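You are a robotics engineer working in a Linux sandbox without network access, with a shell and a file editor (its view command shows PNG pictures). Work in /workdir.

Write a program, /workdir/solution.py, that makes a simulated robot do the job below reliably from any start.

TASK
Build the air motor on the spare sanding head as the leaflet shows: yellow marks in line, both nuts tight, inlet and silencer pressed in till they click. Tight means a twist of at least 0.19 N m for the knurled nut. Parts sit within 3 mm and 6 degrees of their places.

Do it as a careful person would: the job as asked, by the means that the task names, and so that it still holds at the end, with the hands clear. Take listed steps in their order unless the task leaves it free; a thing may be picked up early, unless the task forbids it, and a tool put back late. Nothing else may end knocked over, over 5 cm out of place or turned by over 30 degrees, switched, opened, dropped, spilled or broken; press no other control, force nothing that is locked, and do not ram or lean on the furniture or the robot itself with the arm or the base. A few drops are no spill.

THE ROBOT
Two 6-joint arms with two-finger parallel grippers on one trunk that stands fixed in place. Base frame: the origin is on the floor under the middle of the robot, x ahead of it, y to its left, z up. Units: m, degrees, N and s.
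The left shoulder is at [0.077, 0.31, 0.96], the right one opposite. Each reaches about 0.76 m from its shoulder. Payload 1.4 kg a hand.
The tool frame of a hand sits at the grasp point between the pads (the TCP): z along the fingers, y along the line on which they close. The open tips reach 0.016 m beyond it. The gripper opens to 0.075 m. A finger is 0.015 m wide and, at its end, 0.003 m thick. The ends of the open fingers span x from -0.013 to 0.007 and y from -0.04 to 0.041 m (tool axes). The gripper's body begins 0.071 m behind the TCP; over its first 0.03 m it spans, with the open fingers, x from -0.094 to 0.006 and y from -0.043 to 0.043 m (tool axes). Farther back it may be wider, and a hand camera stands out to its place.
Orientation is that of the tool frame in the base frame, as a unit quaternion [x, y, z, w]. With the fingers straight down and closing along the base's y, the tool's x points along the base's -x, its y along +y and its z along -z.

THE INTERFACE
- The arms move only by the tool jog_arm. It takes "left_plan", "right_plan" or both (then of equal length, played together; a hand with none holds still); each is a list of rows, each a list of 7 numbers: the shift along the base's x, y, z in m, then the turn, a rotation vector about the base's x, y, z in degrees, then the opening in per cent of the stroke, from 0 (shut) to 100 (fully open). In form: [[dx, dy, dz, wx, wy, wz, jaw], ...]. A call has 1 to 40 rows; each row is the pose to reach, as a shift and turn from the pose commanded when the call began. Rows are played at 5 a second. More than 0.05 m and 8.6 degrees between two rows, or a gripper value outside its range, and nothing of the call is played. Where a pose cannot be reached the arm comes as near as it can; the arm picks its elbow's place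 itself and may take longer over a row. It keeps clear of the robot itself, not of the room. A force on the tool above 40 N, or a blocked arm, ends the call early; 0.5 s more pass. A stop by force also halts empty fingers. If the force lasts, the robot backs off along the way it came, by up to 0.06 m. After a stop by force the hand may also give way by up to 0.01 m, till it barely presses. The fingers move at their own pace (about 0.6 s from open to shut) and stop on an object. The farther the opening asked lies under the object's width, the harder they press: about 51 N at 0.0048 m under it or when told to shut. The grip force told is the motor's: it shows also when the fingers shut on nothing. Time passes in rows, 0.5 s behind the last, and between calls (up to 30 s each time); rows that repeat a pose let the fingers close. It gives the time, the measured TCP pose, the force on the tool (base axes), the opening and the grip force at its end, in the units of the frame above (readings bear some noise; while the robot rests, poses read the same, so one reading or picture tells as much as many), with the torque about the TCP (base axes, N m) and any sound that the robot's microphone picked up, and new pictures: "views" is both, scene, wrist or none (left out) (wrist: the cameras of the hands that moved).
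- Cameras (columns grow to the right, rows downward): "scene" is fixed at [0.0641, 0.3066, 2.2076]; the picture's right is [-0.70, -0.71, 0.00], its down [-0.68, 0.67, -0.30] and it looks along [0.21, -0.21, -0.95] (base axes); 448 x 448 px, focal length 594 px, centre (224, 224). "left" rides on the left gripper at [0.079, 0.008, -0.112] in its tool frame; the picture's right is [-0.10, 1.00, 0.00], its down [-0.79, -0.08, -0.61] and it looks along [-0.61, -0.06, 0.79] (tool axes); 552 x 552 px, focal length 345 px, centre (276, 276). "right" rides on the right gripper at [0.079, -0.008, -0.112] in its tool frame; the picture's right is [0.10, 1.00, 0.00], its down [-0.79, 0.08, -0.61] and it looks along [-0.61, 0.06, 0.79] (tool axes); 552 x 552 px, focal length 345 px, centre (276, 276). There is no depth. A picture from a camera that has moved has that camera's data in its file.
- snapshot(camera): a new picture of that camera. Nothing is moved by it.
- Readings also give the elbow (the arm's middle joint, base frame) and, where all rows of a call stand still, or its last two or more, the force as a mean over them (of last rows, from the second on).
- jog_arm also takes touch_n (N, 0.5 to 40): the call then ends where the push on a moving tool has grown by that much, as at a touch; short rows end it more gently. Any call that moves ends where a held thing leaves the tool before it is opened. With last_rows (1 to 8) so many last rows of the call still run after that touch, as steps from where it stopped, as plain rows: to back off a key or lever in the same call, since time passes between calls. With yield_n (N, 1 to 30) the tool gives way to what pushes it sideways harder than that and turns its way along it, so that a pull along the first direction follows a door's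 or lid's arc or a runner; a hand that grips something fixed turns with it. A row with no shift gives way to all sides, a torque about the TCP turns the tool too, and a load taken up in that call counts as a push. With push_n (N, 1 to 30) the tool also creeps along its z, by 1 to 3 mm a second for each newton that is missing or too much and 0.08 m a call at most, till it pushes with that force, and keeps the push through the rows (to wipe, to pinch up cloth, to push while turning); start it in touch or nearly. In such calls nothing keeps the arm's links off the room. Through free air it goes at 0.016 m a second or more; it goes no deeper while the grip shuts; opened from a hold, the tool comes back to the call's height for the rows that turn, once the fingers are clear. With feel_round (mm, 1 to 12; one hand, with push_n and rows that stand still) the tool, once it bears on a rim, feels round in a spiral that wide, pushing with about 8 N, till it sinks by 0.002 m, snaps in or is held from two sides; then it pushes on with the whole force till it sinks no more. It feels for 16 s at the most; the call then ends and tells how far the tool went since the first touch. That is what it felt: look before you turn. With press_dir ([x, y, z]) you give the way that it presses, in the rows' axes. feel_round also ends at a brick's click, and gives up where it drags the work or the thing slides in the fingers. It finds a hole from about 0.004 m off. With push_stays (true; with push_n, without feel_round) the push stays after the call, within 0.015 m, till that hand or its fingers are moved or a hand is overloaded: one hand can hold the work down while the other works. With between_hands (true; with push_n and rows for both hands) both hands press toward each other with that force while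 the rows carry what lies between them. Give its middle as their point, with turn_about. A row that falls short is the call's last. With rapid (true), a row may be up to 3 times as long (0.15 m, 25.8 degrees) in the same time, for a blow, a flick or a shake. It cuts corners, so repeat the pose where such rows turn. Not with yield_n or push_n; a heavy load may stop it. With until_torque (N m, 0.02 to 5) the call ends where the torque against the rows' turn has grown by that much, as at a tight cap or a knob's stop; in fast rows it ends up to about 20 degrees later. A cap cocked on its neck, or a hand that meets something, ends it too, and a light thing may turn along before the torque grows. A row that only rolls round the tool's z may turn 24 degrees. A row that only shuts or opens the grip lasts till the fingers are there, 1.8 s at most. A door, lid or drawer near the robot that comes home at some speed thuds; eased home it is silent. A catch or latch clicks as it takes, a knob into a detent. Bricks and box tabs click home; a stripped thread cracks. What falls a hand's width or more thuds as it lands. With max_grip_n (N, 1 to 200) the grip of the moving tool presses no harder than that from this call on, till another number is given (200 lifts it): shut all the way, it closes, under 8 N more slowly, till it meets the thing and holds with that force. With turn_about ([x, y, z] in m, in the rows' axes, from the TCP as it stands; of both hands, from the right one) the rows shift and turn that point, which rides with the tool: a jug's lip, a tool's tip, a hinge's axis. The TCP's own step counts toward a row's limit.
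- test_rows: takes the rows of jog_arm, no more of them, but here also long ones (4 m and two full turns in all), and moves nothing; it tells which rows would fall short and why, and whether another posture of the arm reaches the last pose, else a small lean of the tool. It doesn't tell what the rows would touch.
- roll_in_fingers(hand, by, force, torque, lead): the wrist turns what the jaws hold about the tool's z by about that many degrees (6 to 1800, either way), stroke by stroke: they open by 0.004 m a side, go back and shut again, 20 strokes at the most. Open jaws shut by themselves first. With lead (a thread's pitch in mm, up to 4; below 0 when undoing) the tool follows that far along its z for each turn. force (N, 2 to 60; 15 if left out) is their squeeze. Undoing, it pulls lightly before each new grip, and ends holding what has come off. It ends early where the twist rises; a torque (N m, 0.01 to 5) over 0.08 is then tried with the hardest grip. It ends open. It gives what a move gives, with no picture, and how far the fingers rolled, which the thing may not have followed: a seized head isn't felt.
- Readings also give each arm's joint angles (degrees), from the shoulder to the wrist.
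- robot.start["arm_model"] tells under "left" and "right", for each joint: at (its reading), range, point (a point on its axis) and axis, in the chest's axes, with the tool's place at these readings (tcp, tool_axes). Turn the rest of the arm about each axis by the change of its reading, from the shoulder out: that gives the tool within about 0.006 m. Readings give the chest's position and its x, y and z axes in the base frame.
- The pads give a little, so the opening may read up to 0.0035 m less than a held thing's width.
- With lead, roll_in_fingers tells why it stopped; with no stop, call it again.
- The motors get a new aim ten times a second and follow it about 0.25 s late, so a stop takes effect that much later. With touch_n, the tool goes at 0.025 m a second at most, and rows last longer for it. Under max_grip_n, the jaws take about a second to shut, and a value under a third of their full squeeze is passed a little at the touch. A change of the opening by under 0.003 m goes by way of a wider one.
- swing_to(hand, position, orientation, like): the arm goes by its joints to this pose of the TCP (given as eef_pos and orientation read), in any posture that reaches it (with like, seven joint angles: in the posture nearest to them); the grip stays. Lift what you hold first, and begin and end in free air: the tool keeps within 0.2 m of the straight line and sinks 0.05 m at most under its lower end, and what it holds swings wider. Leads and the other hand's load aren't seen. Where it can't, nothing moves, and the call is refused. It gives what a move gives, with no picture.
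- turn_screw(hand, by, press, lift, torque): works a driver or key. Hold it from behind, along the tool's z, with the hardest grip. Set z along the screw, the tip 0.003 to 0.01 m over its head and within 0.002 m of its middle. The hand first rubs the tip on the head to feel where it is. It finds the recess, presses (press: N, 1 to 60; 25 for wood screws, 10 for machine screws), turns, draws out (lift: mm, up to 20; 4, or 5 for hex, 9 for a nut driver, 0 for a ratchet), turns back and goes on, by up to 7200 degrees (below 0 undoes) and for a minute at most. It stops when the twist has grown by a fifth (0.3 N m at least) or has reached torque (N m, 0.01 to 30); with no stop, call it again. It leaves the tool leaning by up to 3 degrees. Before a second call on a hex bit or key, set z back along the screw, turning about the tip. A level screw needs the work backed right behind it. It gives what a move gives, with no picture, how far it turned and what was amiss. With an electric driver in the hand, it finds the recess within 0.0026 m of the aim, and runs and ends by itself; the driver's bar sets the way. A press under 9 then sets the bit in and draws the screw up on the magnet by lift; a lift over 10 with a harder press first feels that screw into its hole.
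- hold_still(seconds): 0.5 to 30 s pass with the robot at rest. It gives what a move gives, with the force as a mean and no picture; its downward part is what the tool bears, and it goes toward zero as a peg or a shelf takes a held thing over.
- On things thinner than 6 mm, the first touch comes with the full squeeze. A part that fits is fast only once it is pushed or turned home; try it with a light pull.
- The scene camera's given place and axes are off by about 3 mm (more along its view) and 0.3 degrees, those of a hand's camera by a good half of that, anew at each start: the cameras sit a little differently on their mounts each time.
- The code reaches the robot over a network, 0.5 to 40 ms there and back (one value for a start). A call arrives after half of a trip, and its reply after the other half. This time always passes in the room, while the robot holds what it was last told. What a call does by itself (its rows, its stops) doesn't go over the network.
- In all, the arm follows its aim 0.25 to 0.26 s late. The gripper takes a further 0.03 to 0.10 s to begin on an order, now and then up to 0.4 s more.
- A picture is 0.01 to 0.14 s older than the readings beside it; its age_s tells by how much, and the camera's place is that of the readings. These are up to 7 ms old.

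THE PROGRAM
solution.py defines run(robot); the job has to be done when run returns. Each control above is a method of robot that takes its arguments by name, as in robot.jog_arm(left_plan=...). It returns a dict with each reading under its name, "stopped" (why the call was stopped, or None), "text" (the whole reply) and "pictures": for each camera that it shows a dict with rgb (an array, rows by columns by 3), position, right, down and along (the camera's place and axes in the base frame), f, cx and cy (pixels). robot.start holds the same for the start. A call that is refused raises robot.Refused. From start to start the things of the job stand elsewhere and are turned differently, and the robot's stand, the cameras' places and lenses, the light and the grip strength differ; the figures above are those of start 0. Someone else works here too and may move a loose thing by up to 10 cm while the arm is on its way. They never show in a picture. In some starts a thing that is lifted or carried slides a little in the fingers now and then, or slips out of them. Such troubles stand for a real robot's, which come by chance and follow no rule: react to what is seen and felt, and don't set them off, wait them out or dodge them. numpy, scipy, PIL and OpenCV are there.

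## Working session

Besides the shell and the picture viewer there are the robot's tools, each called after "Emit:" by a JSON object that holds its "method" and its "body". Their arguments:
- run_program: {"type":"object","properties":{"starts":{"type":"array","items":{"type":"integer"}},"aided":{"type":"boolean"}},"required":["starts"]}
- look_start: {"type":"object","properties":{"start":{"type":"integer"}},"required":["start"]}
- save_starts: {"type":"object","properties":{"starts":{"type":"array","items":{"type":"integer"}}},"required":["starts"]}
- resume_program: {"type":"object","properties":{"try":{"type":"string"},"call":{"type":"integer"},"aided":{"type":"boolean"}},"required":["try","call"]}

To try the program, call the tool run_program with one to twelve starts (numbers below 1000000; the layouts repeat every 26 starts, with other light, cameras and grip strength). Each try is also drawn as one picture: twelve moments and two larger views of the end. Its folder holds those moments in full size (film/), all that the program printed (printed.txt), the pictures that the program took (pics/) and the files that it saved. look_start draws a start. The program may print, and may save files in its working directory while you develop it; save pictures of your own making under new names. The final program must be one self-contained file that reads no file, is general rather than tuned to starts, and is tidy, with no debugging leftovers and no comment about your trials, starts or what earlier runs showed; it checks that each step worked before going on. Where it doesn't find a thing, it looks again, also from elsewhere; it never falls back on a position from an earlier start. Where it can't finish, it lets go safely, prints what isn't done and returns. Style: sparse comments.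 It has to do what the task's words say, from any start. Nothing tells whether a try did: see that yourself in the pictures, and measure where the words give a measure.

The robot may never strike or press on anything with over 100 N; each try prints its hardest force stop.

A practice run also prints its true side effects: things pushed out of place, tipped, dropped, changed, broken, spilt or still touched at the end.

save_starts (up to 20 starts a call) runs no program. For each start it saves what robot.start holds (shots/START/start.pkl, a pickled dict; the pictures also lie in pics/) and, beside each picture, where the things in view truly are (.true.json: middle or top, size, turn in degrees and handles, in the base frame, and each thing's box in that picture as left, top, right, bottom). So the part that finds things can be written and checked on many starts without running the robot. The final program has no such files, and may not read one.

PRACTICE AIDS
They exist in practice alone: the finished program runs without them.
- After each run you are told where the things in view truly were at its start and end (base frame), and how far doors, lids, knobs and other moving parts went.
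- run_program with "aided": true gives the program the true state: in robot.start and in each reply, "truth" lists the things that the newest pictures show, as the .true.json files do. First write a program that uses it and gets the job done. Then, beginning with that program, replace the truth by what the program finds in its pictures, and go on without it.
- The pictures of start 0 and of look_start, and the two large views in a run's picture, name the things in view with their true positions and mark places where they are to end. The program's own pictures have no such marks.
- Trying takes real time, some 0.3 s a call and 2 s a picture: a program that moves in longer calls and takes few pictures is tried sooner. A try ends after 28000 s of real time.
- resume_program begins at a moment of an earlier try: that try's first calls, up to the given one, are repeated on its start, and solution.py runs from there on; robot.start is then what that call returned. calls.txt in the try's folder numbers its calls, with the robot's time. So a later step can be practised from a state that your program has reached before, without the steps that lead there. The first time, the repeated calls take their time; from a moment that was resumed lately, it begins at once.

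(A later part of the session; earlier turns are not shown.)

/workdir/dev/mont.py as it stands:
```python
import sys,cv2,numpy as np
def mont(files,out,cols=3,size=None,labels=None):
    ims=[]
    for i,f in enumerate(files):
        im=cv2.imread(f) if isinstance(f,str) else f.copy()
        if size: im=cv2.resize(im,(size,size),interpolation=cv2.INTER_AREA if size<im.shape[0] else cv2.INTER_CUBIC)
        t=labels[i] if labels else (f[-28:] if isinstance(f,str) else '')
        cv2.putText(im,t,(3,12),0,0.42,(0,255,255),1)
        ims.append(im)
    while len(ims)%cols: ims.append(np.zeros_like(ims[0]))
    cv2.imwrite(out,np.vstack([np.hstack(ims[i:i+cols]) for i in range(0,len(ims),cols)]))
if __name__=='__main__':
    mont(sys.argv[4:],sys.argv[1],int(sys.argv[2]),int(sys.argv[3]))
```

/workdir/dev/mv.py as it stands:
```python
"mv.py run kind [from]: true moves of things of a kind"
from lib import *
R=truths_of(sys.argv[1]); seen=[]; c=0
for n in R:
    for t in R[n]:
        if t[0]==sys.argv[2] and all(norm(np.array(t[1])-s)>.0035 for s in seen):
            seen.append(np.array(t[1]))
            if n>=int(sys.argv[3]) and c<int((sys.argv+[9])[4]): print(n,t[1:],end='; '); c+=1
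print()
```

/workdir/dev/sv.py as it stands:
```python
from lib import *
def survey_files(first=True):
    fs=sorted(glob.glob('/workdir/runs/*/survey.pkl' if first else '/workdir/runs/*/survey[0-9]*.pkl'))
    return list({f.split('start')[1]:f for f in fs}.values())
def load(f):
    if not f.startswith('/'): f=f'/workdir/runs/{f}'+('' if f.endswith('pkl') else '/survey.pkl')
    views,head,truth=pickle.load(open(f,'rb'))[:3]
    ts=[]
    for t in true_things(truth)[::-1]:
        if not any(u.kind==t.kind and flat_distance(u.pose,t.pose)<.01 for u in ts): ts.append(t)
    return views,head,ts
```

View /workdir/view/a.png

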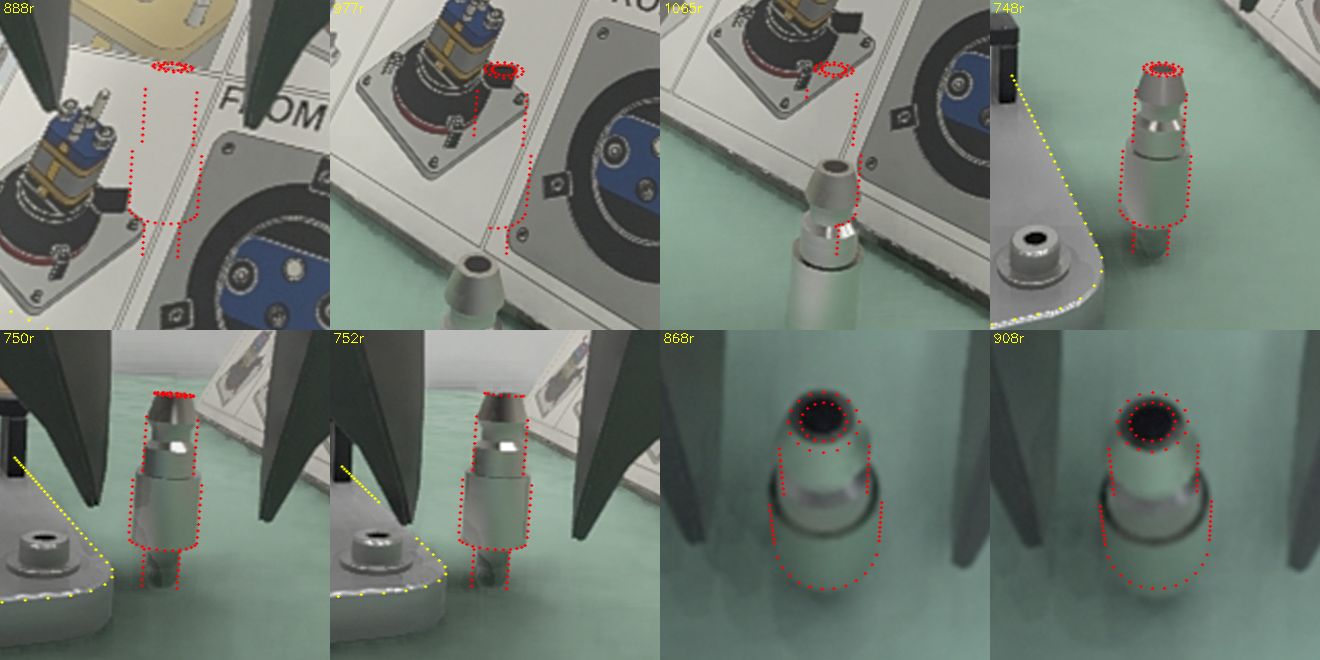

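```bash
cd /workdir/dev; cat lib.py; cat ../src/gg_find.py; cat refind.py
```

```text
import os
os.environ['OPENBLAS_NUM_THREADS']='1'
import sys,glob,pickle,time,json
sys.path.insert(0,'/workdir/dev')
from mont import mont
if os.path.exists('/workdir/view/a.png') and not os.environ.get('BG'): os.remove('/workdir/view/a.png')
for _f in sorted(glob.glob('/workdir/src/*.py')): exec(compile(open(_f).read(),_f,'exec'))
np.set_printoptions(suppress=True,linewidth=200)
def campose(p): return pose(p['position'],Rotation.from_matrix(np.c_[p['right'],p['down'],p['along']]).as_matrix())
def overlay(view,items,size=400,pad=1.25,gamma=.7,box=None):
    px=[view.edges(s,T)[1] for s,T in items]; a=px[0] if len(px[0]) else view.project(items[0][1][None,:3,3])
    c=(a.max(0)+a.min(0))/2; r=max((a.max(0)-a.min(0)).max()/2*pad,14)
    if box is not None: c,r=np.array(box[:2],float),box[2]
    k=size/(2*r); M=np.array([[-k,0,size/2+k*c[0]],[0,-k,size/2+k*c[1]]])
    im=cv2.warpAffine((255*(view.rgb[...,::-1]/255.)**gamma).astype('u1'),M,(size,size),flags=cv2.INTER_CUBIC)
    for a,col in zip(px,[(0,0,255),(0,255,255),(255,0,255),(255,255,0)]*9):
        for u in a: cv2.circle(im,tuple(np.round((M@np.r_[u,1])*16).astype(int)),14,col,-1,cv2.LINE_AA,4)
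    return im
def tune(make,par,obs,freedom,free=None,iters=5,marks=None):
    "fit shape parameters; obs: list of [views,T]"
    par=dict(par); keys=free or list(par)
    for it in range(iters):
        sh=make(**par); A=np.eye(len(keys))*2; b=np.zeros(len(keys)); reach=max(1.5,4-it)
        alt=[make(**{**par,k:par[k]+1e-5}) for k in keys]; sup=[]
        for n,o in enumerate(obs):
            f=Fit(o[0],sh,o[1],freedom,start=o[2] if len(o)>2 else None,reaches=(reach,reach),marks=marks[n] if marks else None); o[2:]=[f.pose]; T=f.pose; sup.append(f.support)
            rows=[]
            for v in o[0]:
                local,px,nr=v.edges(sh,T)
                if len(local)<5: continue
                e,w=v.find_edges(px,nr,reach); w=w/(1+(e/(reach/3))**2)
                PJ=np.einsum('ni,nij->nj',nr,pixel_jacobian(v,apply(T,local),T[:3,3])); cols=[]
                for s2 in alt:
                    l2=s2.edges(apply(inv(T),v.camera[:3,3]))[0]
                    from scipy.spatial import cKDTree
                    d,i=cKDTree(l2).query(local); dl=(l2[i]-local)*(d<1e-6)[:,None]/1e-5
                    cols.append((PJ[:,:3]*(dl@T[:3,:3].T)).sum(1))
                rows.append(np.column_stack([PJ@freedom*(0 if marks else 1),*cols,e,w]))
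            if not rows: continue
            R=np.vstack(rows); J=R[:,:-2]; H=J.T@(R[:,-1:]*J); g=J.T@(R[:,-1]*R[:,-2]); S=H[6:,:6]@np.linalg.inv(H[:6,:6]+np.eye(6))
            A+=H[6:,6:]-S@H[:6,6:]; b+=g[6:]
        d=np.clip(np.linalg.solve(A,b)*1.3,-2,2)
        for k,x in zip(keys,d): par[k]=round(par[k]+x,3)+1.1e-4
    print({k:round(float(v),2) for k,v in par.items()},'support',np.round(np.percentile(sup,[0,50]),2))
    return par
class FakeRobot:
    def __init__(s,reply): s.start=reply
    def snapshot(s,camera): return {'pictures':{camera:s.pic}}
def logview(a,e):
    a.note(e['reply']); a.command,a.sag=e['command'],e['sag']; a.robot.pic=e['p']; v=a.view(); v.tag=e['tag']; return v
U=np.r_[[MM]*3,[DEG]*3]
def surveys(): return {int(d.split('start')[1]):d for d in sorted(glob.glob('/workdir/runs/01[0-3]_start*')) if os.path.exists(d+'/log.pkl')}
def loadlog(d): return [e for e in pickle.load(open(d+'/log.pkl','rb')) if e['h']!='scene']
NAMES={'ball bearing':'bearing','motor shaft':'shaft','end plate':'plate','rotor':'rotor','motor cylinder':'cylinder','vane':'vane','motor cover':'cover','washer':'washer','knurled nut':'nut','air inlet':'inlet','silencer':'silencer','vane block':'block','parts board':'board'}
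def truths(log):
    out={}
    for e in log:
        for t in e.get('truth') or []:
            if t['name'] in NAMES: out[(t['name'],*t['centre'])]=(NAMES[t['name']],shift(*t['centre'][:2],t['foot_top_z'][0])@rot_z((t['yaw']+90)*DEG))
    return list(out.values())
exec(compile(open('/workdir/dev/harness.py').read(),'harness','exec'))
def kept(run,n): return pickle.load(open(f'/workdir/runs/{run}/k{n}.pkl','rb'))

def traces(run):
    f=open(f'/workdir/runs/{run}/trace.pkl','rb'); R=[]
    while 1:
        try: R.append(pickle.load(f))
        except EOFError: return R
def scatter(pts,size=(420,330),xs=1,ys=.5):
    "pts: x,y,colour,marker"
    P=np.array(pts,float); lo,hi=P[:,:2].min(0),P[:,:2].max(0); lo,hi=lo-.05*(hi-lo),hi+.05*(hi-lo); im=np.full((size[1],size[0],3),255,'u1')
    f=lambda x,y:(int((x-lo[0])/(hi[0]-lo[0])*size[0]),int((hi[1]-y)/(hi[1]-lo[1])*size[1]))
    for x in np.arange(np.ceil(lo[0]/xs),hi[0]/xs)*xs: cv2.line(im,f(x,lo[1]),f(x,hi[1]),(210,)*3); cv2.putText(im,f'{x:g}',(f(x,0)[0],size[1]-3),0,.35,(0,0,0))
    for y in np.arange(np.ceil(lo[1]/ys),hi[1]/ys)*ys: cv2.line(im,f(lo[0],y),f(hi[0],y),(210,)*3); cv2.putText(im,f'{y:g}',(1,f(0,y)[1]),0,.35,(0,0,0))
    for x,y,c,m in P: cv2.drawMarker(im,f(x,y),[(0,0,0),(0,0,255),(0,160,0),(255,0,0),(255,0,255),(0,160,255)][int(c)],[0,1,3,4][int(m)],6)
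    return im
def job_at(run,n):
    "the Job of the last checkpoint before call n"
    cks=[(int(f.split('_')[-1][:-4]),f) for f in glob.glob(f'/workdir/runs/{run}/ck*')]
    return pickle.load(open(max(c for c in cks if c[0]<=n)[1],'rb'))[0]
def walk(run,a,b,rows=()):
    J=job_at(run,a)
    for r in traces(run):
        if a<=r['n']<=b:
            arm=[x for x in J.arms if x.hand==r['h']][0]; arm.note(r['reply']); arm.command=r['c'][-1]; arm.force=r['force']; arm.force_point=r['fp']
            tip=lambda T:(apply(inv(J.head)@T,FINGERTIP)/MM).round(1)
            print(r['n'],r['h'][0],r['by'],len(r['c']),tip(arm.tool),(arm.q/DEG).round().astype(int),r['w'][:3],round(r['width']/MM,1),(r['reply']['stopped'] or '')[:30])
            if r['n'] in rows:
                for c in r['c']: print('    ',tip(arm.forward(c+arm.error(c+arm.offset))),(c/DEG).round().astype(int))
def picview(f,opening=.002):
    p=json.load(open(f[:-3]+'json')); p['rgb']=cv2.imread(f)[...,::-1].copy(); h='left' if 'left' in f else 'right'
    if 'f' not in p: print(p.keys())
    return View(p,campose(p),CAMERA_MOUNT[h],opening)
def truths_of(run):
    f=open(f'/workdir/runs/{run}/truth.pkl','rb'); R={}
    while 1:
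        try: n,t=pickle.load(f); R[n]=t
        except EOFError: return R
def true_head(run):
    R=truths_of(run); H=pickle.load(open(glob.glob(f'/workdir/runs/{run}/k*.pkl')[0],'rb'))[5]
    P=[t[1] for n in R for t in R[n] if t[0] in('plate','cylinder') and norm(np.array(t[1][:2])-H[:2,3])<.008 and t[1][2]<.84]
    return np.r_[np.mean(P,0)[:2],.74]
def true_near(R,n,kind,p):
    c=[t for k in (n,n-1) for t in R.get(k,[]) if t[0]==kind]
    return min(c,key=lambda t:norm(np.array(t[1])-p)) if c else None
# ---------------------------------------------------------------- finding the things on the table

TABLE_CHROMA, CELL = -0.2 - 0.13j, 2.5 * MM
# Hue (degrees), saturation and lightness over the table's: the range of each.
MATERIALS = {
    "green": ((-175, -120), (0.16, 0.4), (-1, 0.4)), "wood": ((-68, -45), (0.25, 0.7), (-0.8, 1)),
    "gold": ((-97, -69), (0.25, 9), (-1, 1)), "blue": ((85, 150), (0.15, 9), (-9, 1)),
    "red": ((-28, 20), (0.15, 9), (-9, 1)), "brown": ((-60, -20), (0.3, 9), (-9, -0.45)),
    "black": ((-999, 999), (-1, 0.18), (-9, -0.35)), "white": ((-999, 999), (-1, 0.16), (-0.1, 1)),
    "metal": ((-999, 999), (-1, 0.16), (-0.9, 1)), "dim": ((-999, 999), (-1, 0.33), (-1, -0.14)),
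}
# How many there are of each, its material, the height (mm) at which it is looked for, and how telling its colour is.
STOCK = {
    "leaflet": (1, "metal", 0, 0.6), "block": (1, "wood", 17, 0.4), "board": (1, "wood", 7, 0.4),
    "plate": (2, "gold", 9, 0.4), "cover": (1, "blue", 15, 0.4), "cylinder": (1, "metal", 29, 0.3),
    "rotor": (1, "black", 28, 0.3), "bearing": (2, "red", 7, 2), "nut": (2, "black", 16, 0.35),
    "silencer": (1, "white", 45, 0.35), "shaft": (1, "metal", 66, 0.2), "vane": (5, "brown", 27, 0.5),
    "inlet": (1, "metal", 39, 0.3), "washer": (2, "metal", 1, 0.2),
}
SLOTS = {
    ("block", "vane"): [shift(x * MM, 22 * MM, 6 * MM) @ rot_z(90 * DEG) for x in range(-64, 65, 32)],
    ("block", "shaft"): [shift(40 * MM, -27.5 * MM, 6 * MM)],
    ("board", "washer"): [shift(-68 * MM, y * MM, 16 * MM) for y in (22, -22)],
}
# Where a part bears its yellow mark or its lettering.
MARKS = {"cylinder": box((-26.5, -24), (-4, 0, 4), (30,)), "cover": box((-18, -15, 15, 18), (16, 19, 22), (16,))}
# Round, bright spots that are no washers.
LOOKALIKES = {"head": SCREWS, "cover": box((-16, 16), (0,), (26.5,)), "bearing": box((0,), (0,), (8,))}
GUESSES = {"rotor": (0, 18, 36, 54), **dict.fromkeys(("block", "board", "cylinder"), (0, 180))}
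TOPPLES, REVERSIBLE = TIPPY + ("rotor", "nut"), ("shaft", "vane", "rotor")


def chroma(logs):
    return logs[..., 0] - logs[..., 1] + 1j * (logs[..., 2] - logs[..., 1])


def likeness(logs, material):
    colour, result = chroma(logs), 1.0
    for value, (low, high), soft in zip((np.angle(colour) / DEG, np.abs(colour), logs[..., 1]), MATERIALS[material], (8, 0.08, 0.3)):
        result = result * np.clip(np.minimum(value - low, high - value) / soft + 0.5, 0, 1)
    return result


def balanced(views):
    """Those of one camera's views that show the green table top, which serves as their white balance."""
    samples = [2 * np.log(view.tones[view.clear][::7]) for view in views]
    colours = chroma(np.vstack(samples))
    greenest = colours[np.argsort((colours / TABLE_CHROMA).real)[-len(colours) // 3:]]
    for view, logs in zip(views, samples):
        green = np.abs(chroma(logs) - np.median(greenest.real) - 1j * np.median(greenest.imag)) < 0.09
        if green.mean() > 0.05:
            view.balance = np.median(logs[green], axis=0) - [TABLE_CHROMA.real, 0, TABLE_CHROMA.imag]
            view.open = view.clear.copy()
            yield view


def lying(shape, angle=90):
    T = rot_x(angle * DEG) @ shift(z=-shape.height / 2)
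    return shift(z=-apply(T, shape.cloud)[:, 2].min()) @ T


class Chart:
    """The table from above, put together from many views."""

    def __init__(self, views):
        self.views, self.things = [], []
        self.grid = np.stack(np.meshgrid(np.arange(0.1, 0.95, CELL), np.arange(-0.75, 0.75, CELL), TABLE_Z, indexing="ij"), -1)[:, :, 0]
        for _, group in itertools.groupby(views, lambda view: view.arm):
            self.views += balanced(list(group))
        green = cv2.morphologyEx(np.uint8(self.layer("green", 0)[0] > 0.5), cv2.MORPH_OPEN, np.ones((7, 7)))
        if not green.any():
            raise Failure("the table was not found")
        self.table = cv2.fillConvexPoly(0 * green, cv2.convexHull(cv2.findNonZero(green)), 1) > 0

    def average(self, points, measure):
        """A measure of the colour at the points, near views counting more, and how well each point is seen."""
        total, weights = np.zeros(len(points)), np.full(len(points), 0.1)
        for view in self.views:
            columns, rows = np.clip(view.project(points) + 0.5, 0, 2 * view.centre).astype(int).T
            seen = view.open[rows, columns]
            weight = (0.4 / norm(points[seen] - view.camera[:3, 3])) ** 3
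            total[seen] += weight * measure(2 * np.log(view.tones[rows[seen], columns[seen]]) - view.balance)
            weights[seen] += weight
        return total / weights, 1 - 0.1 / weights

    def layer(self, material, height):
        """How much each cell looks like the material and how much unlike it, at a height over what stands there."""
        like, seen = self.average(self.grid.reshape(-1, 3) + height * UP, lambda logs: likeness(logs, material))
        return np.float32([like, seen - like]).reshape(2, *self.grid.shape[:2])

    def add(self, thing, tallest=0.033):
        """Enters a thing: it masks what lies behind it or, up to that height, becomes ground that others may lie on."""
        self.things.append(thing)
        for prism in thing.shape.solids:
            corners = apply(thing.pose, np.vstack([prism.outline(8 * MM)[0] + z * UP for z in (prism.z0, prism.z1)]))
            top = corners[:, 2].max()
            if top > TABLE_Z + tallest and thing.kind not in TIPPY:
                for view in self.views:
                    view.open &= ~view.covered([corners], 4)
            elif tilt_of(thing.pose) < 0.1 and thing.kind not in TIPPY + ("washer",) and prism not in STUDS.prisms:
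                over = prism.flat_gap(apply(prism.into @ inv(thing.pose), self.grid)) < 0
                self.grid[over, 2] = np.maximum(self.grid[over, 2], top)

    def candidates(self, points, material, height):
        """Level poses at which a patch of the material has the outline of the points above that height."""
        def footprint(yaw, depth):
            chosen = apply(rot_z(yaw), points[points[:, 2] < height + depth])
            hull = cv2.convexHull(np.round(16 * (chosen[:, 1::-1] / CELL + half)).astype(np.int32))
            return cv2.fillConvexPoly(np.zeros((2 * half + 1,) * 2, np.uint8), hull, 1, shift=4)

        (like, unlike), points = self.layer(material, height), points[points[:, 2] >= height]
        reach = norm(points[:, :2]).max()
        half = int(reach / CELL) + 6
        best, best_yaw = np.zeros_like(like), np.zeros_like(like)
        for yaw in np.arange(-90, 90, 400 / half) * DEG if reach > 0.55 * np.ptp(points[:, :2], axis=0).min() else [0.0]:
            inside = footprint(yaw, 0.1)
            around = (np.abs(cv2.distanceTransform(1 - inside, cv2.DIST_L2, 3) - 3) < 1.6) & (footprint(yaw, 1) == 0)
            stray, clean = (cv2.filter2D(layer, -1, around / around.sum()) for layer in (like, unlike))
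            response = cv2.filter2D(like * self.table, -1, inside / inside.sum()) * (1.1 * clean / (stray + clean + 0.15)) ** 2
            best_yaw[response > best], best = yaw, np.maximum(best, response)
        peaks = np.argwhere((best == cv2.dilate(best, np.ones((half, half)))) & (best > 0.05))
        peaks = sorted(map(tuple, peaks), key=lambda cell: -best[cell])
        return [(best[cell], shift(*self.grid[cell]) @ rot_z(float(best_yaw[cell]))) for cell in peaks]

    def witnesses(self, thing, count=5):
        """The views that show a thing best, each knowing what may hide it."""
        def merit(view):
            columns, rows = np.clip(view.project(thing.cloud[::5]), 0, 2 * view.centre).astype(int).T
            return view.open[rows, columns].mean() / norm(thing.middle - view.camera[:3, 3]) ** 2

        views = sorted((view for view in self.views if merit(view) > 0), key=merit)[-count:]
        for view in views:
            view.screens = screens(view, thing, self.things)
        return views

    def examine(self, thing, reach):
        """Fits a thing within reach of its pose. Returns how well the pictures bear it out."""
        T, shape = thing.pose, thing.shape
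        views, angular = self.witnesses(thing), thing.kind not in ROUND or toppled(T) > 0
        ticks = np.linspace(-reach, reach, 11)
        moves = np.array(list(itertools.product(ticks, ticks, [0], ticks[1::2] / max(shape.reach, 0.025) if angular else [0])))
        scores = edge_scores(views, shape, T, moves)
        x, y, _, yaw = moves[scores.argmax()]
        thing.pose = Fit(views, shape, T, spread(reach / MM, 0, 0, 8 * angular), (3, 2), nudged(T, np.array([x, y, 0, 0, 0, yaw]))).pose
        fits = [Fit([view], shape, thing.pose, spread(2, 1, 0, 0), (2, 1.5), search([view], shape, thing.pose, 3.1 * MM, MM)[0])
                for view in views]
        thing.why = scores.max(), sum(fit.support * fit.count for fit in fits) / (15 + sum(fit.count for fit in fits)), sum(fit.count for fit in fits)  #D
        return sum(fit.support * fit.count for fit in fits) / (15 + sum(fit.count for fit in fits))

    def orient(self, thing):
        warmth = [self.average(apply(thing.pose @ rot_z(a), MARKS[thing.kind]), lambda logs: logs[:, 0] - logs[:, 2])[0].mean() for a in (0, np.pi)]
        thing.mark = abs(warmth[0] - warmth[1])  #D
        thing.pose = thing.pose @ rot_z(np.pi * np.argmax(warmth))

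    def find(self, kind, count):
        """Adds the likeliest things of a kind. Returns whether there are so many."""
        self.all = []  #D
        for merit, thing in sorted(self.possible(kind, count), key=lambda find: -find[0]) if count else ():
            self.all.append((merit, thing)); thing.merit = merit  #D
            if merit > 0.66 and count and not self.taken(thing):
                if kind in MARKS:
                    self.orient(thing)
                if kind in REVERSIBLE and thing.pose[:2, 2] @ (thing.pose[:2, 3] - [0, np.copysign(0.2, thing.pose[1, 3])]) < -MM:
                    thing.pose = thing.pose @ shift(z=thing.shape.height) @ rot_y(np.pi)
                self.add(thing)
                count -= 1
        return not count

    def taken(self, thing):
        for other in self.things if thing.kind == "washer" else ():
            if other.kind in LOOKALIKES and norm((apply(other.pose, LOOKALIKES[other.kind]) - thing.middle)[:, :2]).min() < 9 * MM:
                return True
        return any(overlap(thing, other) for other in self.things if norm(thing.middle - other.middle) < other.shape.reach + 0.1)

    def possible(self, kind, count):
        """Things of a kind that may be there, each with its merit."""
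        shape, (_, material, height, weight) = SHAPES[kind], STOCK[kind]
        for holder in self.things:
            for slot in SLOTS.get((holder.kind, kind), ()):
                thing = Thing(kind, holder.pose @ slot)
                if not self.taken(thing):
                    merit = self.examine(thing, 1.5 * MM)
                    thing.why += (-1,)  #D
                    count -= int(merit > 0.45)
                    yield merit + 0.25, thing
        stances = [(LEAFLET_LEAN if kind == "leaflet" else np.eye(4), height * MM, GUESSES.get(kind, (0,)))]
        materials = [material] + ["dim"] * (kind in ("inlet", "shaft"))
        if kind in TOPPLES:
            stances.append((lying(shape), 0.8 * lying(shape)[2, 3], (0, 180)))
        if kind == "nut":
            stances.append((lying(shape, NUT_LEAN), 0.012, range(0, 360, 36)))
        for (stance, level, yaws), material in itertools.product(stances * (count > 0), materials):
            found = self.candidates(apply(stance, shape.cloud), material, level)
            free = ((response, place) for response, place in found if not self.taken(Thing(kind, place @ stance)))
            for (response, place), yaw in itertools.product(itertools.islice(free, count + (3 if shape.reach > 0.01 else 6)), yaws):
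                thing = Thing(kind, place @ rot_z(yaw * DEG) @ stance)
                merit = self.examine(thing, 6 * MM + 0.05 * shape.reach + shape.height * toppled(stance) / 900)
                thing.why += (response,)  #D
                yield merit + min(weight * response, 0.35), thing


def overlap(a, b):
    """Whether one of two things lies for a good part inside the other, which is no holder of it."""
    skin = MM * (4 if a.kind == b.kind == "vane" else -0.5 if a.kind != b.kind and (b.built or b.kind == "head") else 0.5)
    shares = [(u.shape.distance(apply(inv(u.pose), v.cloud[::3])) < skin).mean() for u, v in ((a, b), (b, a))]
    return max(shares) > 0.3 and (b.kind, a.kind) not in SLOTS
from sv import *
for f in sys.argv[2:]:
    views,head,truth,things=pickle.load(open('/workdir/runs/'+f+'.pkl','rb'))
    kind=sys.argv[1]; order=list(STOCK)
    C=Chart(views)
    for t in things:
        if t.built or t.kind=='head' or order.index(t.kind)<order.index(kind): C.add(t)
    t0=time.time(); C.find(kind,STOCK[kind][0]-sum(t.kind==kind for t in C.things))
    print(f,round(time.time()-t0),[(round(m,2),t.middle.round(3).tolist(),toppled(t.pose),round(yaw_of(t.pose)/DEG),t in C.things) for i,(m,t) in enumerate(C.all) if i<2 or t in C.things])
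```

```bash
cd /workdir/dev; grep -E "STOCK|TROUBLE|FETCH inlet|DETOUR|RAKE" ../runs/037_start106/log.txt | cut -c1-220; python3 mv.py 037_start106 inlet 0; ./lg 037_start94 745 760 2; python3 mv.py 037_start94 inlet 0
```

```text
0 68 STOCK missing [] []
0 108 DETOUR plate [0.384 0.004 0.74] [0.37 -0.18] 0 right 0.88
0 177 DETOUR cylinder [0.442 0.339 0.74] [0.37 -0.06] 0 left 1.05
0 371 TROUBLE the vane is not in its slot
0 412 STOCK missing [] []
0 412 DETOUR plate [0.448 0.127 0.74] [0.37 -0.04] 0 left 0.88
0 480 DETOUR cover [0.619 -0.226 0.74] [0.37 -0.22] 0 right 0.85
0 886 FETCH inlet [0.673 -0.094 0.74] right 0.62 pitch 45
0 888 TROUBLE the inlet is not where it was
0 925 STOCK missing ['inlet'] []
0 975 STOCK missing [] []
0 975 FETCH inlet [0.672 -0.094 0.74] right 0.62 pitch 45
0 977 TROUBLE the inlet is not where it was
0 1013 STOCK missing ['inlet'] []
0 1063 STOCK missing [] []
0 1063 FETCH inlet [0.672 -0.093 0.74] right 0.6 pitch 45
0 1065 TROUBLE the inlet is not where it was
0 1101 STOCK missing [] []
0 1101 FETCH inlet [0.673 -0.094 0.74] right 0.63 pitch 45
0 1103 TROUBLE the inlet is not where it was
0 1139 STOCK missing [] []
0 1139 FETCH inlet [0.673 -0.094 0.74] right 0.63 pitch 45
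0 1141 TROUBLE the inlet is not where it was
0 1177 STOCK missing [] []
0 1177 FETCH inlet [0.673 -0.094 0.74] right 0.64 pitch 45
0 1179 TROUBLE the inlet is not where it was
37 ([0.675, -0.093, 0.762], [0.74, 0.784], 104.0); 
746 inspect [-.1 .2 -.1 0 .8 27.4] .77 171
746 STEP 19 1477 None
746 FETCH inlet [.597 -.127 .74] right 1.78 pitch 45
748 relocate inlet [-1.8 -7.5 2.8 0 .1 0] .65 92
749 land [-.16 -.1 -.18 -.12 -.12 -.07] [2.4 -1.6 2.] q3 76
750 relocate inlet [-.5 -.5 -1.2 .1 .1 0] .65 95
750 pick miss [-2.9 1. -3.2] [.1 .5 .3]
751 land [-.1 -.16 .42 -.63 -.13 -.07] [-.7 -.2 -1.2] q3 77
752 relocate inlet [-.5 -.2 -.2 0 0 0] .54 70
752 pick miss [.3 0 1.] [0 .3 .2]
753 width .1 38.7
755 TROUBLE the fingers missed the inlet
4 ([0.606, -0.127, 0.762], [0.74, 0.784], -150.0); 753 ([0.684, -0.075, 0.747], [0.738, 0.757], -166.0); 
```

```bash
cd /workdir/dev; cat ../src/e_arm.py; cat w.py; python3 w.py 037_start106 884 890
```

```text
# ---------------------------------------------------------------- arms

# How far a command can lead a joint before friction yields: unloaded, and more for each N m.
FRICTION = np.array([0.32, 0.28, 0.3, 0.83, 0.85, 0.95]) * DEG
LOAD_FRICTION = np.array([0.133, 0.133, 0.133, 0.25, 0.25, 0.25]) * DEG
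SAG = np.array([0, 0.029, 0.025, 0.1, 0.5, 0]) * DEG
FLEX = np.array([0.02, 0.02, 0.03, 0.35, 0.5, 0.35]) * DEG
JOINT_LAG = np.array([0.17, 0.1, 0.05, 0.1, 0.15, 0.18]) * DEG
JOINT_STIFFNESS = np.array([80.0, 80.0, 80.0, 10.0, 10.0, 10.0])
# With the elbow straighter than this, the arm does not come quite to rest.
STEADY_ELBOW = 53 * DEG
HOME_LEVERS = jacobian("left", np.array([0, 0, 90, 90, 0, 0]) * DEG)[:3]

# An arm's errors: joint offsets, flex per N m, shift and tilt of its base, shift and turn of its camera.
USUAL_ERRORS = np.r_[np.array([0, 0.1, -0.3, 0.5, 0, 0, 0, 0.04, 0.12, 0.35, 1.4, 0]) * DEG,
                     0, 0, 0, 0, -0.7 * DEG, np.zeros(6)]
ERROR_SPREAD = np.r_[np.array([0.5, 0.25, 0.4, 3.5, 2, 3.5, 0, 0.01, 0.02, 0.08, 0.35, 0]) * DEG,
                     2.5 * MM, 2.5 * MM, MM, 0.35 * DEG, 0.3 * DEG, np.full(3, 1.6 * MM), np.full(3, 0.13 * DEG)]


class Arm:
    """One arm, driven in true joint angles: its reading errors and its friction are made up for."""

    def __init__(self, robot, hand):
        self.robot, self.hand, self.other, self.heard = robot, hand, None, []
        self.set_errors(np.zeros(len(USUAL_ERRORS)))
        self.sightings, self.seen_mount = [], None
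        self.way, self.trim = np.zeros(6), np.zeros(3)
        self.force, self.force_point = np.zeros(3), np.zeros(3)
        self.opening, self.held, self.in_hand, self.berth = FULL_OPENING, None, None, 0.0
        self.note(robot.start)
        self.command = self.reading.copy()

    def set_errors(self, x):
        self.errors, e = x, USUAL_ERRORS + ERROR_SPREAD * x
        self.offset, self.flex = e[:6], e[6:12]
        stand = shift(*arm_base(self.hand))
        self.base = nudged(stand, np.r_[e[12:15] - HOME_LEVERS @ self.offset, e[15:17], 0]) @ inv(stand)
        self.into_base = inv(self.base)
        self.low = np.maximum(JOINT_LOW, COMMAND_LOW + self.offset + 2 * DEG)
        self.high = np.minimum(JOINT_HIGH, COMMAND_HIGH + self.offset - 2 * DEG)
        self.mount = nudged(CAMERA_MOUNT[self.hand], e[17:])

    def forward(self, q):
        return self.base @ forward(self.hand, q)

    def inverse(self, T):
        return inverse(self.hand, self.into_base @ T)

    def margin(self, q):
        return np.minimum(q - self.low, self.high - q).min()

    def reach(self, T):
        """Joint angles that put the fingertips where T has them; the tool leans if it has to."""
        tip = apply(T, FINGERTIP)
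        across = unit(np.cross(UP, tip - arm_base(self.hand)))
        tried = []
        for lean in sorted(np.arange(-45, 30, 1.5), key=abs):
            tried.append(self.inverse(turned_about(T, tip, across * lean * DEG)))
            if self.margin(tried[-1]) > -DEG:
                break
        return np.clip(max(tried, key=self.margin), self.low - DEG, self.high + DEG)

    def call(self, control, **arguments):
        try:
            reply = control(**arguments)
        except self.robot.Refused as refusal:
            raise Failure(f"the robot refused a move: {refusal}") from refusal
        self.note(reply)
        self.other.note(reply)
        self.heard += [line for line in reply["text"].splitlines() if line.startswith("heard")]

    def note(self, reply):
        """Takes in a reply; the joint readings are sharpened with the finer position reading."""
        self.reply = reply
        side, j = SIDE[self.hand], np.array(reply[self.hand + "_joint angles"]) * DEG
        q = np.array([-side * j[0], j[1], j[3], j[4], side * (j[5] - np.pi / 2), side * j[6]])
        J = jacobian(self.hand, q)[:3]
        miss = np.array(reply[self.hand + "_eef_pos"]) - forward(self.hand, q)[:3, 3]
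        self.reading = q + J.T @ np.linalg.solve(J @ J.T + 0.015 * np.eye(3), miss)
        self.width = reply[self.hand + "_width"]

    def error(self, q):
        return self.offset + self.flex * gravity_torque(self.hand, q) - FLEX * self.effort(q)

    def effort(self, q):
        """The joint torques that exert the wanted force."""
        if not self.force.any():
            return np.zeros(6)
        return self.force @ jacobian(self.hand, q, apply(forward(self.hand, q), self.force_point))[:3]

    def bias(self, q):
        """How far the command must lie from the joints to make up for sag and to exert the wanted force."""
        return self.effort(q) / JOINT_STIFFNESS - SAG * gravity_torque(self.hand, q)

    def band(self, q):
        return FRICTION + LOAD_FRICTION * np.abs(gravity_torque(self.hand, q) - self.effort(q))

    @property
    def strain(self):
        """What the motors pull with beyond that bias, in units of their friction."""
        q = self.reading + self.offset
        return (self.command - self.bias(q) - self.reading) / self.band(q)

    @property
    def motor(self):
        """The readings less the play by which each link trails its motor."""
        return self.reading - JOINT_LAG * np.clip(self.strain, -1, 1)

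    @property
    def q(self):
        return self.motor + self.error(self.reading + self.offset)

    @property
    def tool(self):
        return self.forward(self.q)

    def swing(self, q):
        self.command = q - self.error(q)
        T = forward(self.hand, self.command)
        self.call(self.robot.swing_to, hand=self.hand, position=T[:3, 3].tolist(),
                  orientation=Rotation.from_matrix(T[:3, :3]).as_quat().tolist())

    def pin_command(self):
        """After a stop the commanded pose is not known; this sets it to where the arm is."""
        self.way[:] = 0
        try:
            self.swing(self.reading + self.error(self.reading + self.offset))
        except Failure:
            self.command = self.reading.copy()

    def play(self, commands, openings=None, **options):
        """Plays joint commands as rows. Returns False if the robot stopped on the way."""
        openings = [self.opening] * len(commands) if openings is None else openings
        steps, last = [], self.command
        for command, opening in zip(commands, openings):
            command = np.clip(command, COMMAND_LOW, COMMAND_HIGH)
            steps += [(step, opening) for step in self.joint_path(last, command, 0.047, 8.2 * DEG)]
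            last = command
        for first in range(0, len(steps), 40):
            part, origin, rows = steps[first:first + 40], forward(self.hand, self.command), []
            for command, opening in part:
                d = gap(forward(self.hand, command), origin)
                rows.append([*d[:3].tolist(), *(d[3:] / DEG).tolist(), float(np.clip(100 * opening / FULL_OPENING, 0, 100))])
            before = self.reading  #D
            self.call(self.robot.jog_arm, **{self.hand + "_plan": rows}, **options)
            trace(self, before, part, options)  #D
            self.command, self.opening = part[-1]
            if self.reply["stopped"] or "out of reach" in self.reply["text"]:
                log('STOP', self.reply["stopped"], [l for l in self.reply["text"].split("\n") if "reach" in l], level=0)  #D
                slipped = self.held if "left the tool" in (self.reply["stopped"] or "") else None
                crowded = "meet the other arm" in self.reply["text"]
                self.pin_command()
                self.other.pin_command()
                if slipped:
                    self.held = None
                    raise Lost(f"the {slipped.kind} slipped out of the fingers")
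                if crowded:
                    self.berth = self.other.berth = min(self.berth + 0.015, 0.03)
                    raise Failure("the arms came too close to each other")
                return False
        return True

    def commands_for(self, path):
        """Commands that lead each joint by its friction, so that the arm itself runs along the path."""
        commands, last = [], self.q
        for q in path:
            self.way = np.clip(self.way + (q - last) / (0.12 * DEG), -1, 1)
            commands.append(self.resting_command(q) + self.way * (self.band(q) + JOINT_LAG))
            last = q
        return commands

    def follow(self, path, ease=False, **options):
        """Runs along the postures. With ease, the motors let off at the end and friction holds the arm."""
        begin, commands = self.q, self.commands_for(path)
        first_way = np.clip((path[0] - begin) / (0.12 * DEG), -1, 1)
        taut = self.reading + self.bias(begin) + 0.8 * first_way * self.band(begin)
        slack = commands[-1] - self.way * (self.band(path[-1]) + JOINT_LAG) * [0.3, 1, 1, 1, 1, 1]
        return self.play([taut] + commands + commands[-1:] + [slack] * ease, **options)

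    def go(self, goal, step=0.012, **options):
        return self.follow(self.line_path(self.tool, goal, step), **options)

    def land(self, goal, rise=14 * MM):
        """Comes down on the goal with every joint on the move, which leaves the least to friction.

        What it misses by is allowed for at the next landing.
        """
        aim = shift(*self.trim) @ goal
        tip, q = apply(aim, FINGERTIP), self.reach(aim)
        out = unit((tip - arm_base(self.hand)) * [1, 1, 0])
        twists = [DEG * (2 * (out - UP) + lean * np.cross(UP, out)) for lean in (0, -1.5, 1.5, -3, 3)]
        high = max((shift(z=14 * MM) @ turned_about(aim, tip, twist) for twist in twists),
                   key=lambda T: min(np.abs(self.reach(T) - q)[1:4].min(), 1.5 * DEG))
        stops = [self.tool] + [shift(z=rise - 14 * MM) @ high] * int(rise > 18 * MM) + [high]
        path = [step for a, b in zip(stops, stops[1:]) for step in self.line_path(a, b, 0.012)]
        self.follow(path + self.line_path(high, aim, 4.9 * MM), ease=True)
        miss = apply(goal, FINGERTIP) - apply(self.tool, FINGERTIP)
        self.trim = np.clip(self.trim + 0.65 * np.clip(miss, -4 * MM, 4 * MM), -6 * MM, 6 * MM)
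        log('   land', ((self.q - q) / DEG).round(2), (-miss / MM).round(1), 'q3', round(self.q[2] / DEG), level=2)  #D

    def grip(self, opening, squeeze=200):
        self.play([self.command] * 2, [opening] * 2, max_grip_n=squeeze)

    def shake(self):
        """Rocks the joints just beyond their friction, so that a part that binds can find its way."""
        centre = self.command - self.way * (self.band(self.q) + JOINT_LAG) * [1, 0, 1, 1, 1, 1]
        reach = self.band(self.q) * [1.2, 0, 0.9, 1.5, 1.5, 1.5]
        self.play([centre + reach * np.cos(k * np.pi / 3 + np.array([0, 0, 1.6, 1.6, 0, 3])) for k in range(12)] + [centre])
        self.way *= [0, 1, 0, 0, 0, 0]

    def rub(self, goal, radius, push, way=1, roundness=1.0):
        """Comes down on the goal and circles round it under a light push, so that a part finds its hole.

        With less roundness the circles get narrower along the line on which the fingers close.
        """
        commands, weight = self.commands_for(self.line_path(self.tool, goal, 2 * MM)), self.force
        self.force = weight - push * UP
        radii = radius * np.interp(np.arange(32), (0, 20, 28, 31), (0.3, 1, 0.6, 0))
        spiral = radii * np.exp(0.9j * way * np.arange(32) + 1j * radius / MM)
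        across = unit(goal[:3, 1] * [1, 1, 0])
        moves = np.outer(spiral.real, np.cross(across, UP)) + np.outer(roundness * spiral.imag, across)
        commands += self.commands_for([self.reach(shift(*move) @ goal) for move in moves])
        self.way[:] = 0
        self.play(commands[:1] + commands + [self.resting_command(self.reach(goal))])
        self.force = weight

    def resting_command(self, q):
        return q - self.error(q) + self.bias(q)

    def relax(self):
        self.way[:] = 0
        self.play([self.reading + self.bias(self.q)])

    def joint_path(self, start, goal, step=0.04, turn_step=7.5 * DEG):
        count = 1
        while True:
            path = [start + (goal - start) * i / count for i in range(count + 1)]
            poses = [forward(self.hand, q) for q in path]
            gaps = np.array([gap(a, b) for a, b in zip(poses[1:], poses)])
            excess = max(norm(gaps[:, :3]).max() / step, norm(gaps[:, 3:]).max() / turn_step)
            if excess <= 1:
                return path[1:]
            count = max(count + 1, int(count * excess))

    def line_path(self, start, goal, step):
        d = gap(goal, start)
        count = 1 + int(max(norm(d[:3]) / step, norm(d[3:]) / (6 * DEG)))
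        return [self.reach(nudged(start, d * (i + 1) / count)) for i in range(count)]

    def view(self):
        view = View(self.robot.snapshot(camera=self.hand)["pictures"][self.hand], self.tool @ self.mount, self.mount, self.width)
        view.arm, view.motor, view.opening = self, self.motor, self.width
        return view

    def camera_at(self, motor):
        return self.forward(motor + self.error(motor + self.offset)) @ self.mount

    def find_fingers(self, views):
        """Places the camera on the hand by the outline of the open fingers, dark in all the views."""
        view = views[0]
        picture = dict(rgb=np.max([v.rgb for v in views], axis=0), f=view.focal, cx=view.centre[0] + 0.5, cy=view.centre[1] + 0.5)
        view = View(picture, self.mount, self.mount, FULL_OPENING)
        view.hand = None
        start = search([view], FINGER_OUTLINE, np.eye(4), 4 * MM, 0.4 * MM)[0]
        fit = Fit([view], FINGER_OUTLINE, np.eye(4), spread(2, 2, 0, 0), start=start)
        if fit.support > 0.8:
            self.seen_mount = inv(fit.pose) @ self.mount

    def calibrate(self, head, head_spread):
        """Fits the arm's errors to its sightings of the head. Returns the head's pose."""
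        weights = []
        for motor, _, covariance in self.sightings:
            J = jacobian(self.hand, motor, head[:3, 3])
            weights.append(np.linalg.cholesky(np.linalg.inv(2 * covariance + (0.06 * DEG) ** 2 * J @ J.T)).T)

        def misses(x):
            self.set_errors(x[6:])
            place = nudged(head, head_spread @ x[:6])
            rows = [w @ gap(self.camera_at(motor) @ seen, place) for w, (motor, seen, _) in zip(weights, self.sightings)]
            if self.seen_mount is not None:
                rows.append(np.r_[(self.mount @ inv(self.seen_mount))[:3, 3] / (0.15 * MM), 0, 0, 0])
            return np.array(rows)

        x = np.r_[np.zeros(6), self.errors]
        for tolerance in (100, 20, 6, 6):
            r = misses(x)
            trust = 1 / np.sqrt(1 + (norm(r)[:, None] / tolerance) ** 2)
            J = np.array([((misses(x + 1e-4 * e) - r) * trust).ravel() / 1e-4 for e in np.eye(len(x))])
            x = x - np.linalg.solve(J @ J.T + np.eye(len(x)), J @ (r * trust).ravel() + x)
        self.set_errors(x[6:])
        return nudged(head, head_spread @ x[:6])

    def twist(self, point):
        """The torque on the tool about the upright line through the point."""
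        force, torque = (np.array(self.reply[self.hand + name]) for name in ("_force", "_ft_torque"))
        return (torque + np.cross(self.tool[:3, 3] - point, force))[2]
from lib import *
walk(sys.argv[1],int(sys.argv[2]),int(sys.argv[3]),[int(x) for x in sys.argv[4:]])
884 r follow 5 [  2.5 -34.7 186.8] [21 31 85 20  7  6] [ 0.8 -0.5 -2. ] 33.4 
887 r follow 9 [127.8 -46.9  43.3] [16 76 34 29  9  9] [ 8.   1.9 -0.8] 33.4 
889 l follow 16 [-244.5  362.4  244.6] [  2 -11 109  73   0  -2] [ 0.7 -1.3 -0.2] 74.7 
890 r follow 8 [132.8 -44.6 100.9] [16 72 29 35 10 10] [ 8.   1.2 -0.8] 33.4 
```

```bash
cd /workdir/dev; cat ../src/g_room.py; ls ../runs/037_start106/pics | tail -30 | head -5;  ls ../runs/037_start106/pics | wc -l
```

```text
# ---------------------------------------------------------------- keeping clear of things

# Balls round the hand's motor and camera, and coarser ones round its fingers: x, y, z and radius in the tool frame.
HAND_BALLS = np.array([[-44, 0, -115, 32], [-44, 0, -142, 32], [-44, 0, -170, 36], [15, 0, -135, 16], [45, 4, -135, 16],
                       [87, 8, -123, 31]]) * MM
FINGER_BALLS = np.array([[-3, 2, 4, 15], [-18, 8, -28, 28], [-20, 10, -70, 36], [-68, 10, -68, 36]]) * MM
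# The beam that carries the arms, with the margin that the robot keeps from it: front, half width, bottom and top.
BEAM = 0.168, 0.445, 0.77, 0.882


class Thing:
    def __init__(self, kind, T, shape=None, built=False):
        self.kind, self.pose, self.shape, self.built = kind, T, shape or SHAPES[kind], built

    @property
    def middle(self):
        return apply(self.pose, self.shape.height / 2 * UP)

    @property
    def cloud(self):
        return apply(self.pose, self.shape.cloud)

    @property
    def guard(self):
        """The cloud, made wider for a fitting that stands free, as a touch would tip it over."""
        wide = 1.6 if self.kind in FITTINGS and not self.built and not toppled(self.pose) else 1
        return apply(self.pose, self.shape.cloud * [wide, wide, 1])


def arm_balls(arm, q):
    """The tool's pose, and the centres and radii of balls that cover the arm from the palm back."""
    points, axes, T = chain(arm.hand, q)
    _, shoulder, elbow, wrist, knuckle, _ = points
    centres = np.vstack([apply(T, HAND_BALLS[:, :3] * [1, SIDE[arm.hand], 1]), knuckle + 0.03 * axes[4], knuckle + 0.062 * axes[4],
                         wrist + 0.05 * axes[4], wrist + np.outer([0, 0.2, 0.4, 0.6, 0.8, 1], elbow - wrist), (elbow + shoulder) / 2])
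    return arm.base @ T, apply(arm.base, centres), np.r_[HAND_BALLS[:, 3], 0.036, 0.04, 0.03, np.full(7, 0.045)]


def finger_balls(T, opening):
    centres = FINGER_BALLS[:, :3] + [0, opening / 2, 0]
    return apply(T, np.vstack([centres, centres * [1, -1, 1]])), np.tile(FINGER_BALLS[:, 3], 2)


def room_from_beam(T, hand):
    x, y, z = apply(T, np.vstack([hand.corners, HAND_BALLS[:, :3]])).T
    outside = np.column_stack([x - BEAM[0], np.abs(y) - BEAM[1], np.maximum(BEAM[2] - z, z - BEAM[3])])
    radii = np.r_[np.zeros(len(hand.corners)), np.minimum(HAND_BALLS[:, 3], 0.022)]
    return (norm(np.maximum(outside, 0)) + np.minimum(outside.max(1), 0) - radii).min()


class Space:
    """What one arm must keep clear of. Clearances are ratios: 1 is just enough for comfort, 0 is a touch."""

    def __init__(self, arm, things, walls, other_postures):
        self.arm, self.walls, other = arm, walls, arm.other
        self.cloud = np.vstack([thing.guard for thing in things])
        self.tree = cKDTree(self.cloud, balanced_tree=False)
        self.focus, self.nearby = np.zeros(3), None
        self.other_centres, self.other_radii = np.zeros((1, 3)), np.zeros(1)
        for q in other_postures:
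            T, centres, radii = arm_balls(other, q)
            fingers, finger_radii = finger_balls(T, max(other.opening, other.width))
            self.other_centres = np.vstack([self.other_centres, centres, fingers])
            self.other_radii = np.r_[self.other_radii, np.r_[radii, finger_radii] + arm.berth]

    def near(self, point):
        if norm(point - self.focus) > 0.03:
            self.focus, self.nearby = point, self.cloud[self.tree.query_ball_point(point, 0.19)]
        return self.nearby

    def clearance(self, q, opening, footing=False):
        """With footing, what lies lower than the fingertips may be as close to them as it likes."""
        T, centres, radii = arm_balls(self.arm, q)
        hand = hand_shape(opening)
        corners = apply(T, hand.corners)
        room = min((centres[:, 2] - radii).min(), corners[hand.corners[:, 2] < 0, 2].min() + 4 * MM) - TABLE_Z
        if room < 0:
            return room / (9 * MM)
        room = min(room, (self.tree.query(centres, distance_upper_bound=0.09)[0] - radii).min())
        fingers, finger_radii = finger_balls(T, opening)
        own = np.vstack([centres[:8], fingers])
        room = min(room, norm(own[:, None] - [arm_base(self.arm.hand), centres[-1]]).min() - 0.1)
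        if own[:, 0].min() < 0.27:
            room = min(room, room_from_beam(forward(self.arm.hand, q - self.arm.offset), hand))
        centres, radii = np.vstack([centres, fingers]), np.r_[radii, finger_radii]
        room = min(room, (centres[:, :2] @ self.walls[:, :2].T + self.walls[:, 2] - radii[:, None]).min(),
                   (norm(centres[:, None] - self.other_centres) - radii[:, None] - self.other_radii).min() - 18 * MM)
        ratio = min(room / (9 * MM), 4.0)
        if ratio < 0:
            return ratio
        points = self.near(T[:3, 3])
        local = (points - T[:3, 3]) @ T[:3, :3]
        close = (np.abs(local - [-0.044, 0, -0.042]) < [0.07, 0.045 + max(opening / 2, 0.02), 0.08]).all(1)
        if footing:
            close &= (points[:, 2] > corners[hand.corners[:, 2] > 0, 2].min() - 0.2 * MM) | (local[:, 2] < -0.02)
        local = local[close]
        if len(local):
            ratio = min(ratio, (hand.distance(local) / (1.2 * MM + 0.035 * norm(local - FINGERTIP))).min())
        return ratio

    def comfort(self, T, opening):
        """How good a tool pose is for working in, by reach and clearance; 0 or less is impossible."""
        q = self.arm.inverse(T)
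        margin = self.arm.margin(q) / DEG
        if margin < 0:
            return -1.0
        clear = self.clearance(q, opening, footing=True)
        steady = np.interp(q[2] / DEG, (35, 50, 62, 75), (0.45, 0.62, 0.88, 1))
        sight = apply(T, np.linspace(0.7 * FINGERTIP, self.arm.mount[:3, 3], 20)[3:-2])
        steady *= np.interp(self.tree.query(sight, distance_upper_bound=0.012)[0].min(), (4 * MM, 9 * MM), (0.7, 1))
        return steady * min(clear, 0.7 + margin / 6, 2.0) * (1 - 0.15 * np.exp(-margin / 12) - 0.1 * np.exp(-max(clear, 0) / 2))

    def grounded(self, T, opening):
        """Whether a fingertip is close over something that it can feel for."""
        corners = hand_shape(opening).corners
        tips = apply(T, corners[corners[:, 2] > 0])
        return min(tips[:, 2].min() - TABLE_Z, self.tree.query(tips)[0].min()) < 6.5 * MM

    def passage(self, q, opening):
        """The clearance on the move, which takes in the fingertips and what they hold."""
        T = self.arm.forward(q)
        points = apply(T, FINGERTIP + np.outer([-0.5, 0.5], [0, opening, 0]))
        if self.arm.held:
            points = np.vstack([points, apply(T @ self.arm.in_hand, self.arm.held.shape.cloud[::7])])
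        room = min(self.tree.query(points, distance_upper_bound=0.04)[0].min(), points[:, 2].min() - TABLE_Z)
        return min(room / (9 * MM), self.clearance(q, opening))

    def route(self, start, goal, opening, leeway):
        """Postures that lead from start to goal, lifted as far as needed; leeway is the clearance that may be given up."""
        def raised(q, by):
            return self.arm.reach(shift(z=by) @ self.arm.forward(q)) if by > 0 else q

        def free(q):
            tip = self.arm.forward(q)[:3, 3]
            need = min(2.5 - given_up, *(0.7 * min(c, 2.5) - 0.3 - given_up / 3 + norm((tip - end) / [0.02, 0.02, 0.08]) for c, end in ends))
            return self.passage(q, opening) >= need

        def passable(a, b):
            return all(map(free, self.arm.joint_path(a, b, 0.012)))

        ends = [(self.passage(q, opening), self.arm.forward(q)[:3, 3]) for q in (start, goal)]
        heights = np.array([end[2] for _, end in ends])
        for given_up in np.arange(0, leeway + 0.1, 0.75):
            for level in (0, heights.max(), heights.max() + 0.04, max(heights.max() + 0.06, 0.97)):
                stops = [start, raised(start, level - heights[0]), raised(goal, level - heights[1]), goal] if level else [start, goal]
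                if all(map(passable, stops, stops[1:])):
                    return stops
            stops = self.wander(start, goal, free)
            for k, stop in enumerate(stops):
                del stops[k + 1:next((n for n in range(len(stops) - 1, k + 1, -1) if passable(stop, stops[n])), 0)]
            if stops:
                return stops
        raise Failure(f"no free way for the {self.arm.hand} arm")

    def wander(self, start, goal, free):
        """Grows two trees of postures, from start and goal, till they meet. Returns the way through them, if any."""
        arm, chance = self.arm, np.random.default_rng(0)
        trees, corners = ([[start]], [[goal]]), np.array([start, goal, posture(arm, *REST)])
        for round_ in range(300):
            aim = chance.dirichlet((0.6, 0.6, 0.4)) @ corners + chance.normal([0, -10, 0, 0, 0, 0], [10, 12, 16, 20, 15, 20]) * DEG
            aim, branches = np.clip(aim, np.maximum(arm.low, corners.min(0) - [1, 1, 0.1, 1, 1, 1]), arm.high), {}
            for side in (round_ % 2, 1 - round_ % 2):
                branch = min(trees[side], key=lambda b: norm((b[-1] - aim) * [4, 4, 3, 2, 1.5, 1]))
                steps = arm.joint_path(branch[-1], aim, 0.012)
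                taken = list(itertools.takewhile(free, steps))
                branches[side] = branch + (taken[-1:] if len(taken) == len(steps) else taken[-3:-2])
                trees[side].append(branches[side])
                aim = branches[side][-1]
            if len(taken) == len(steps):
                return branches[0] + branches[1][-2::-1]
        return []


def screens(view, subject, things):
    """The shapes and poses of the things that may hide the subject in a view."""
    eye = view.camera[:3, 3]
    line = eye + np.linspace(0.1, 1, 20)[:, None] * (subject.middle - eye)
    return [(t.shape, t.pose) for t in things if t is not subject and t.kind != "leaflet"
            and norm(line - t.middle).min() < t.shape.reach + t.shape.height / 2 + subject.shape.reach + 0.02]
967_left.json
967_left.png
970_right.json
970_right.png
972_right.json
812
```

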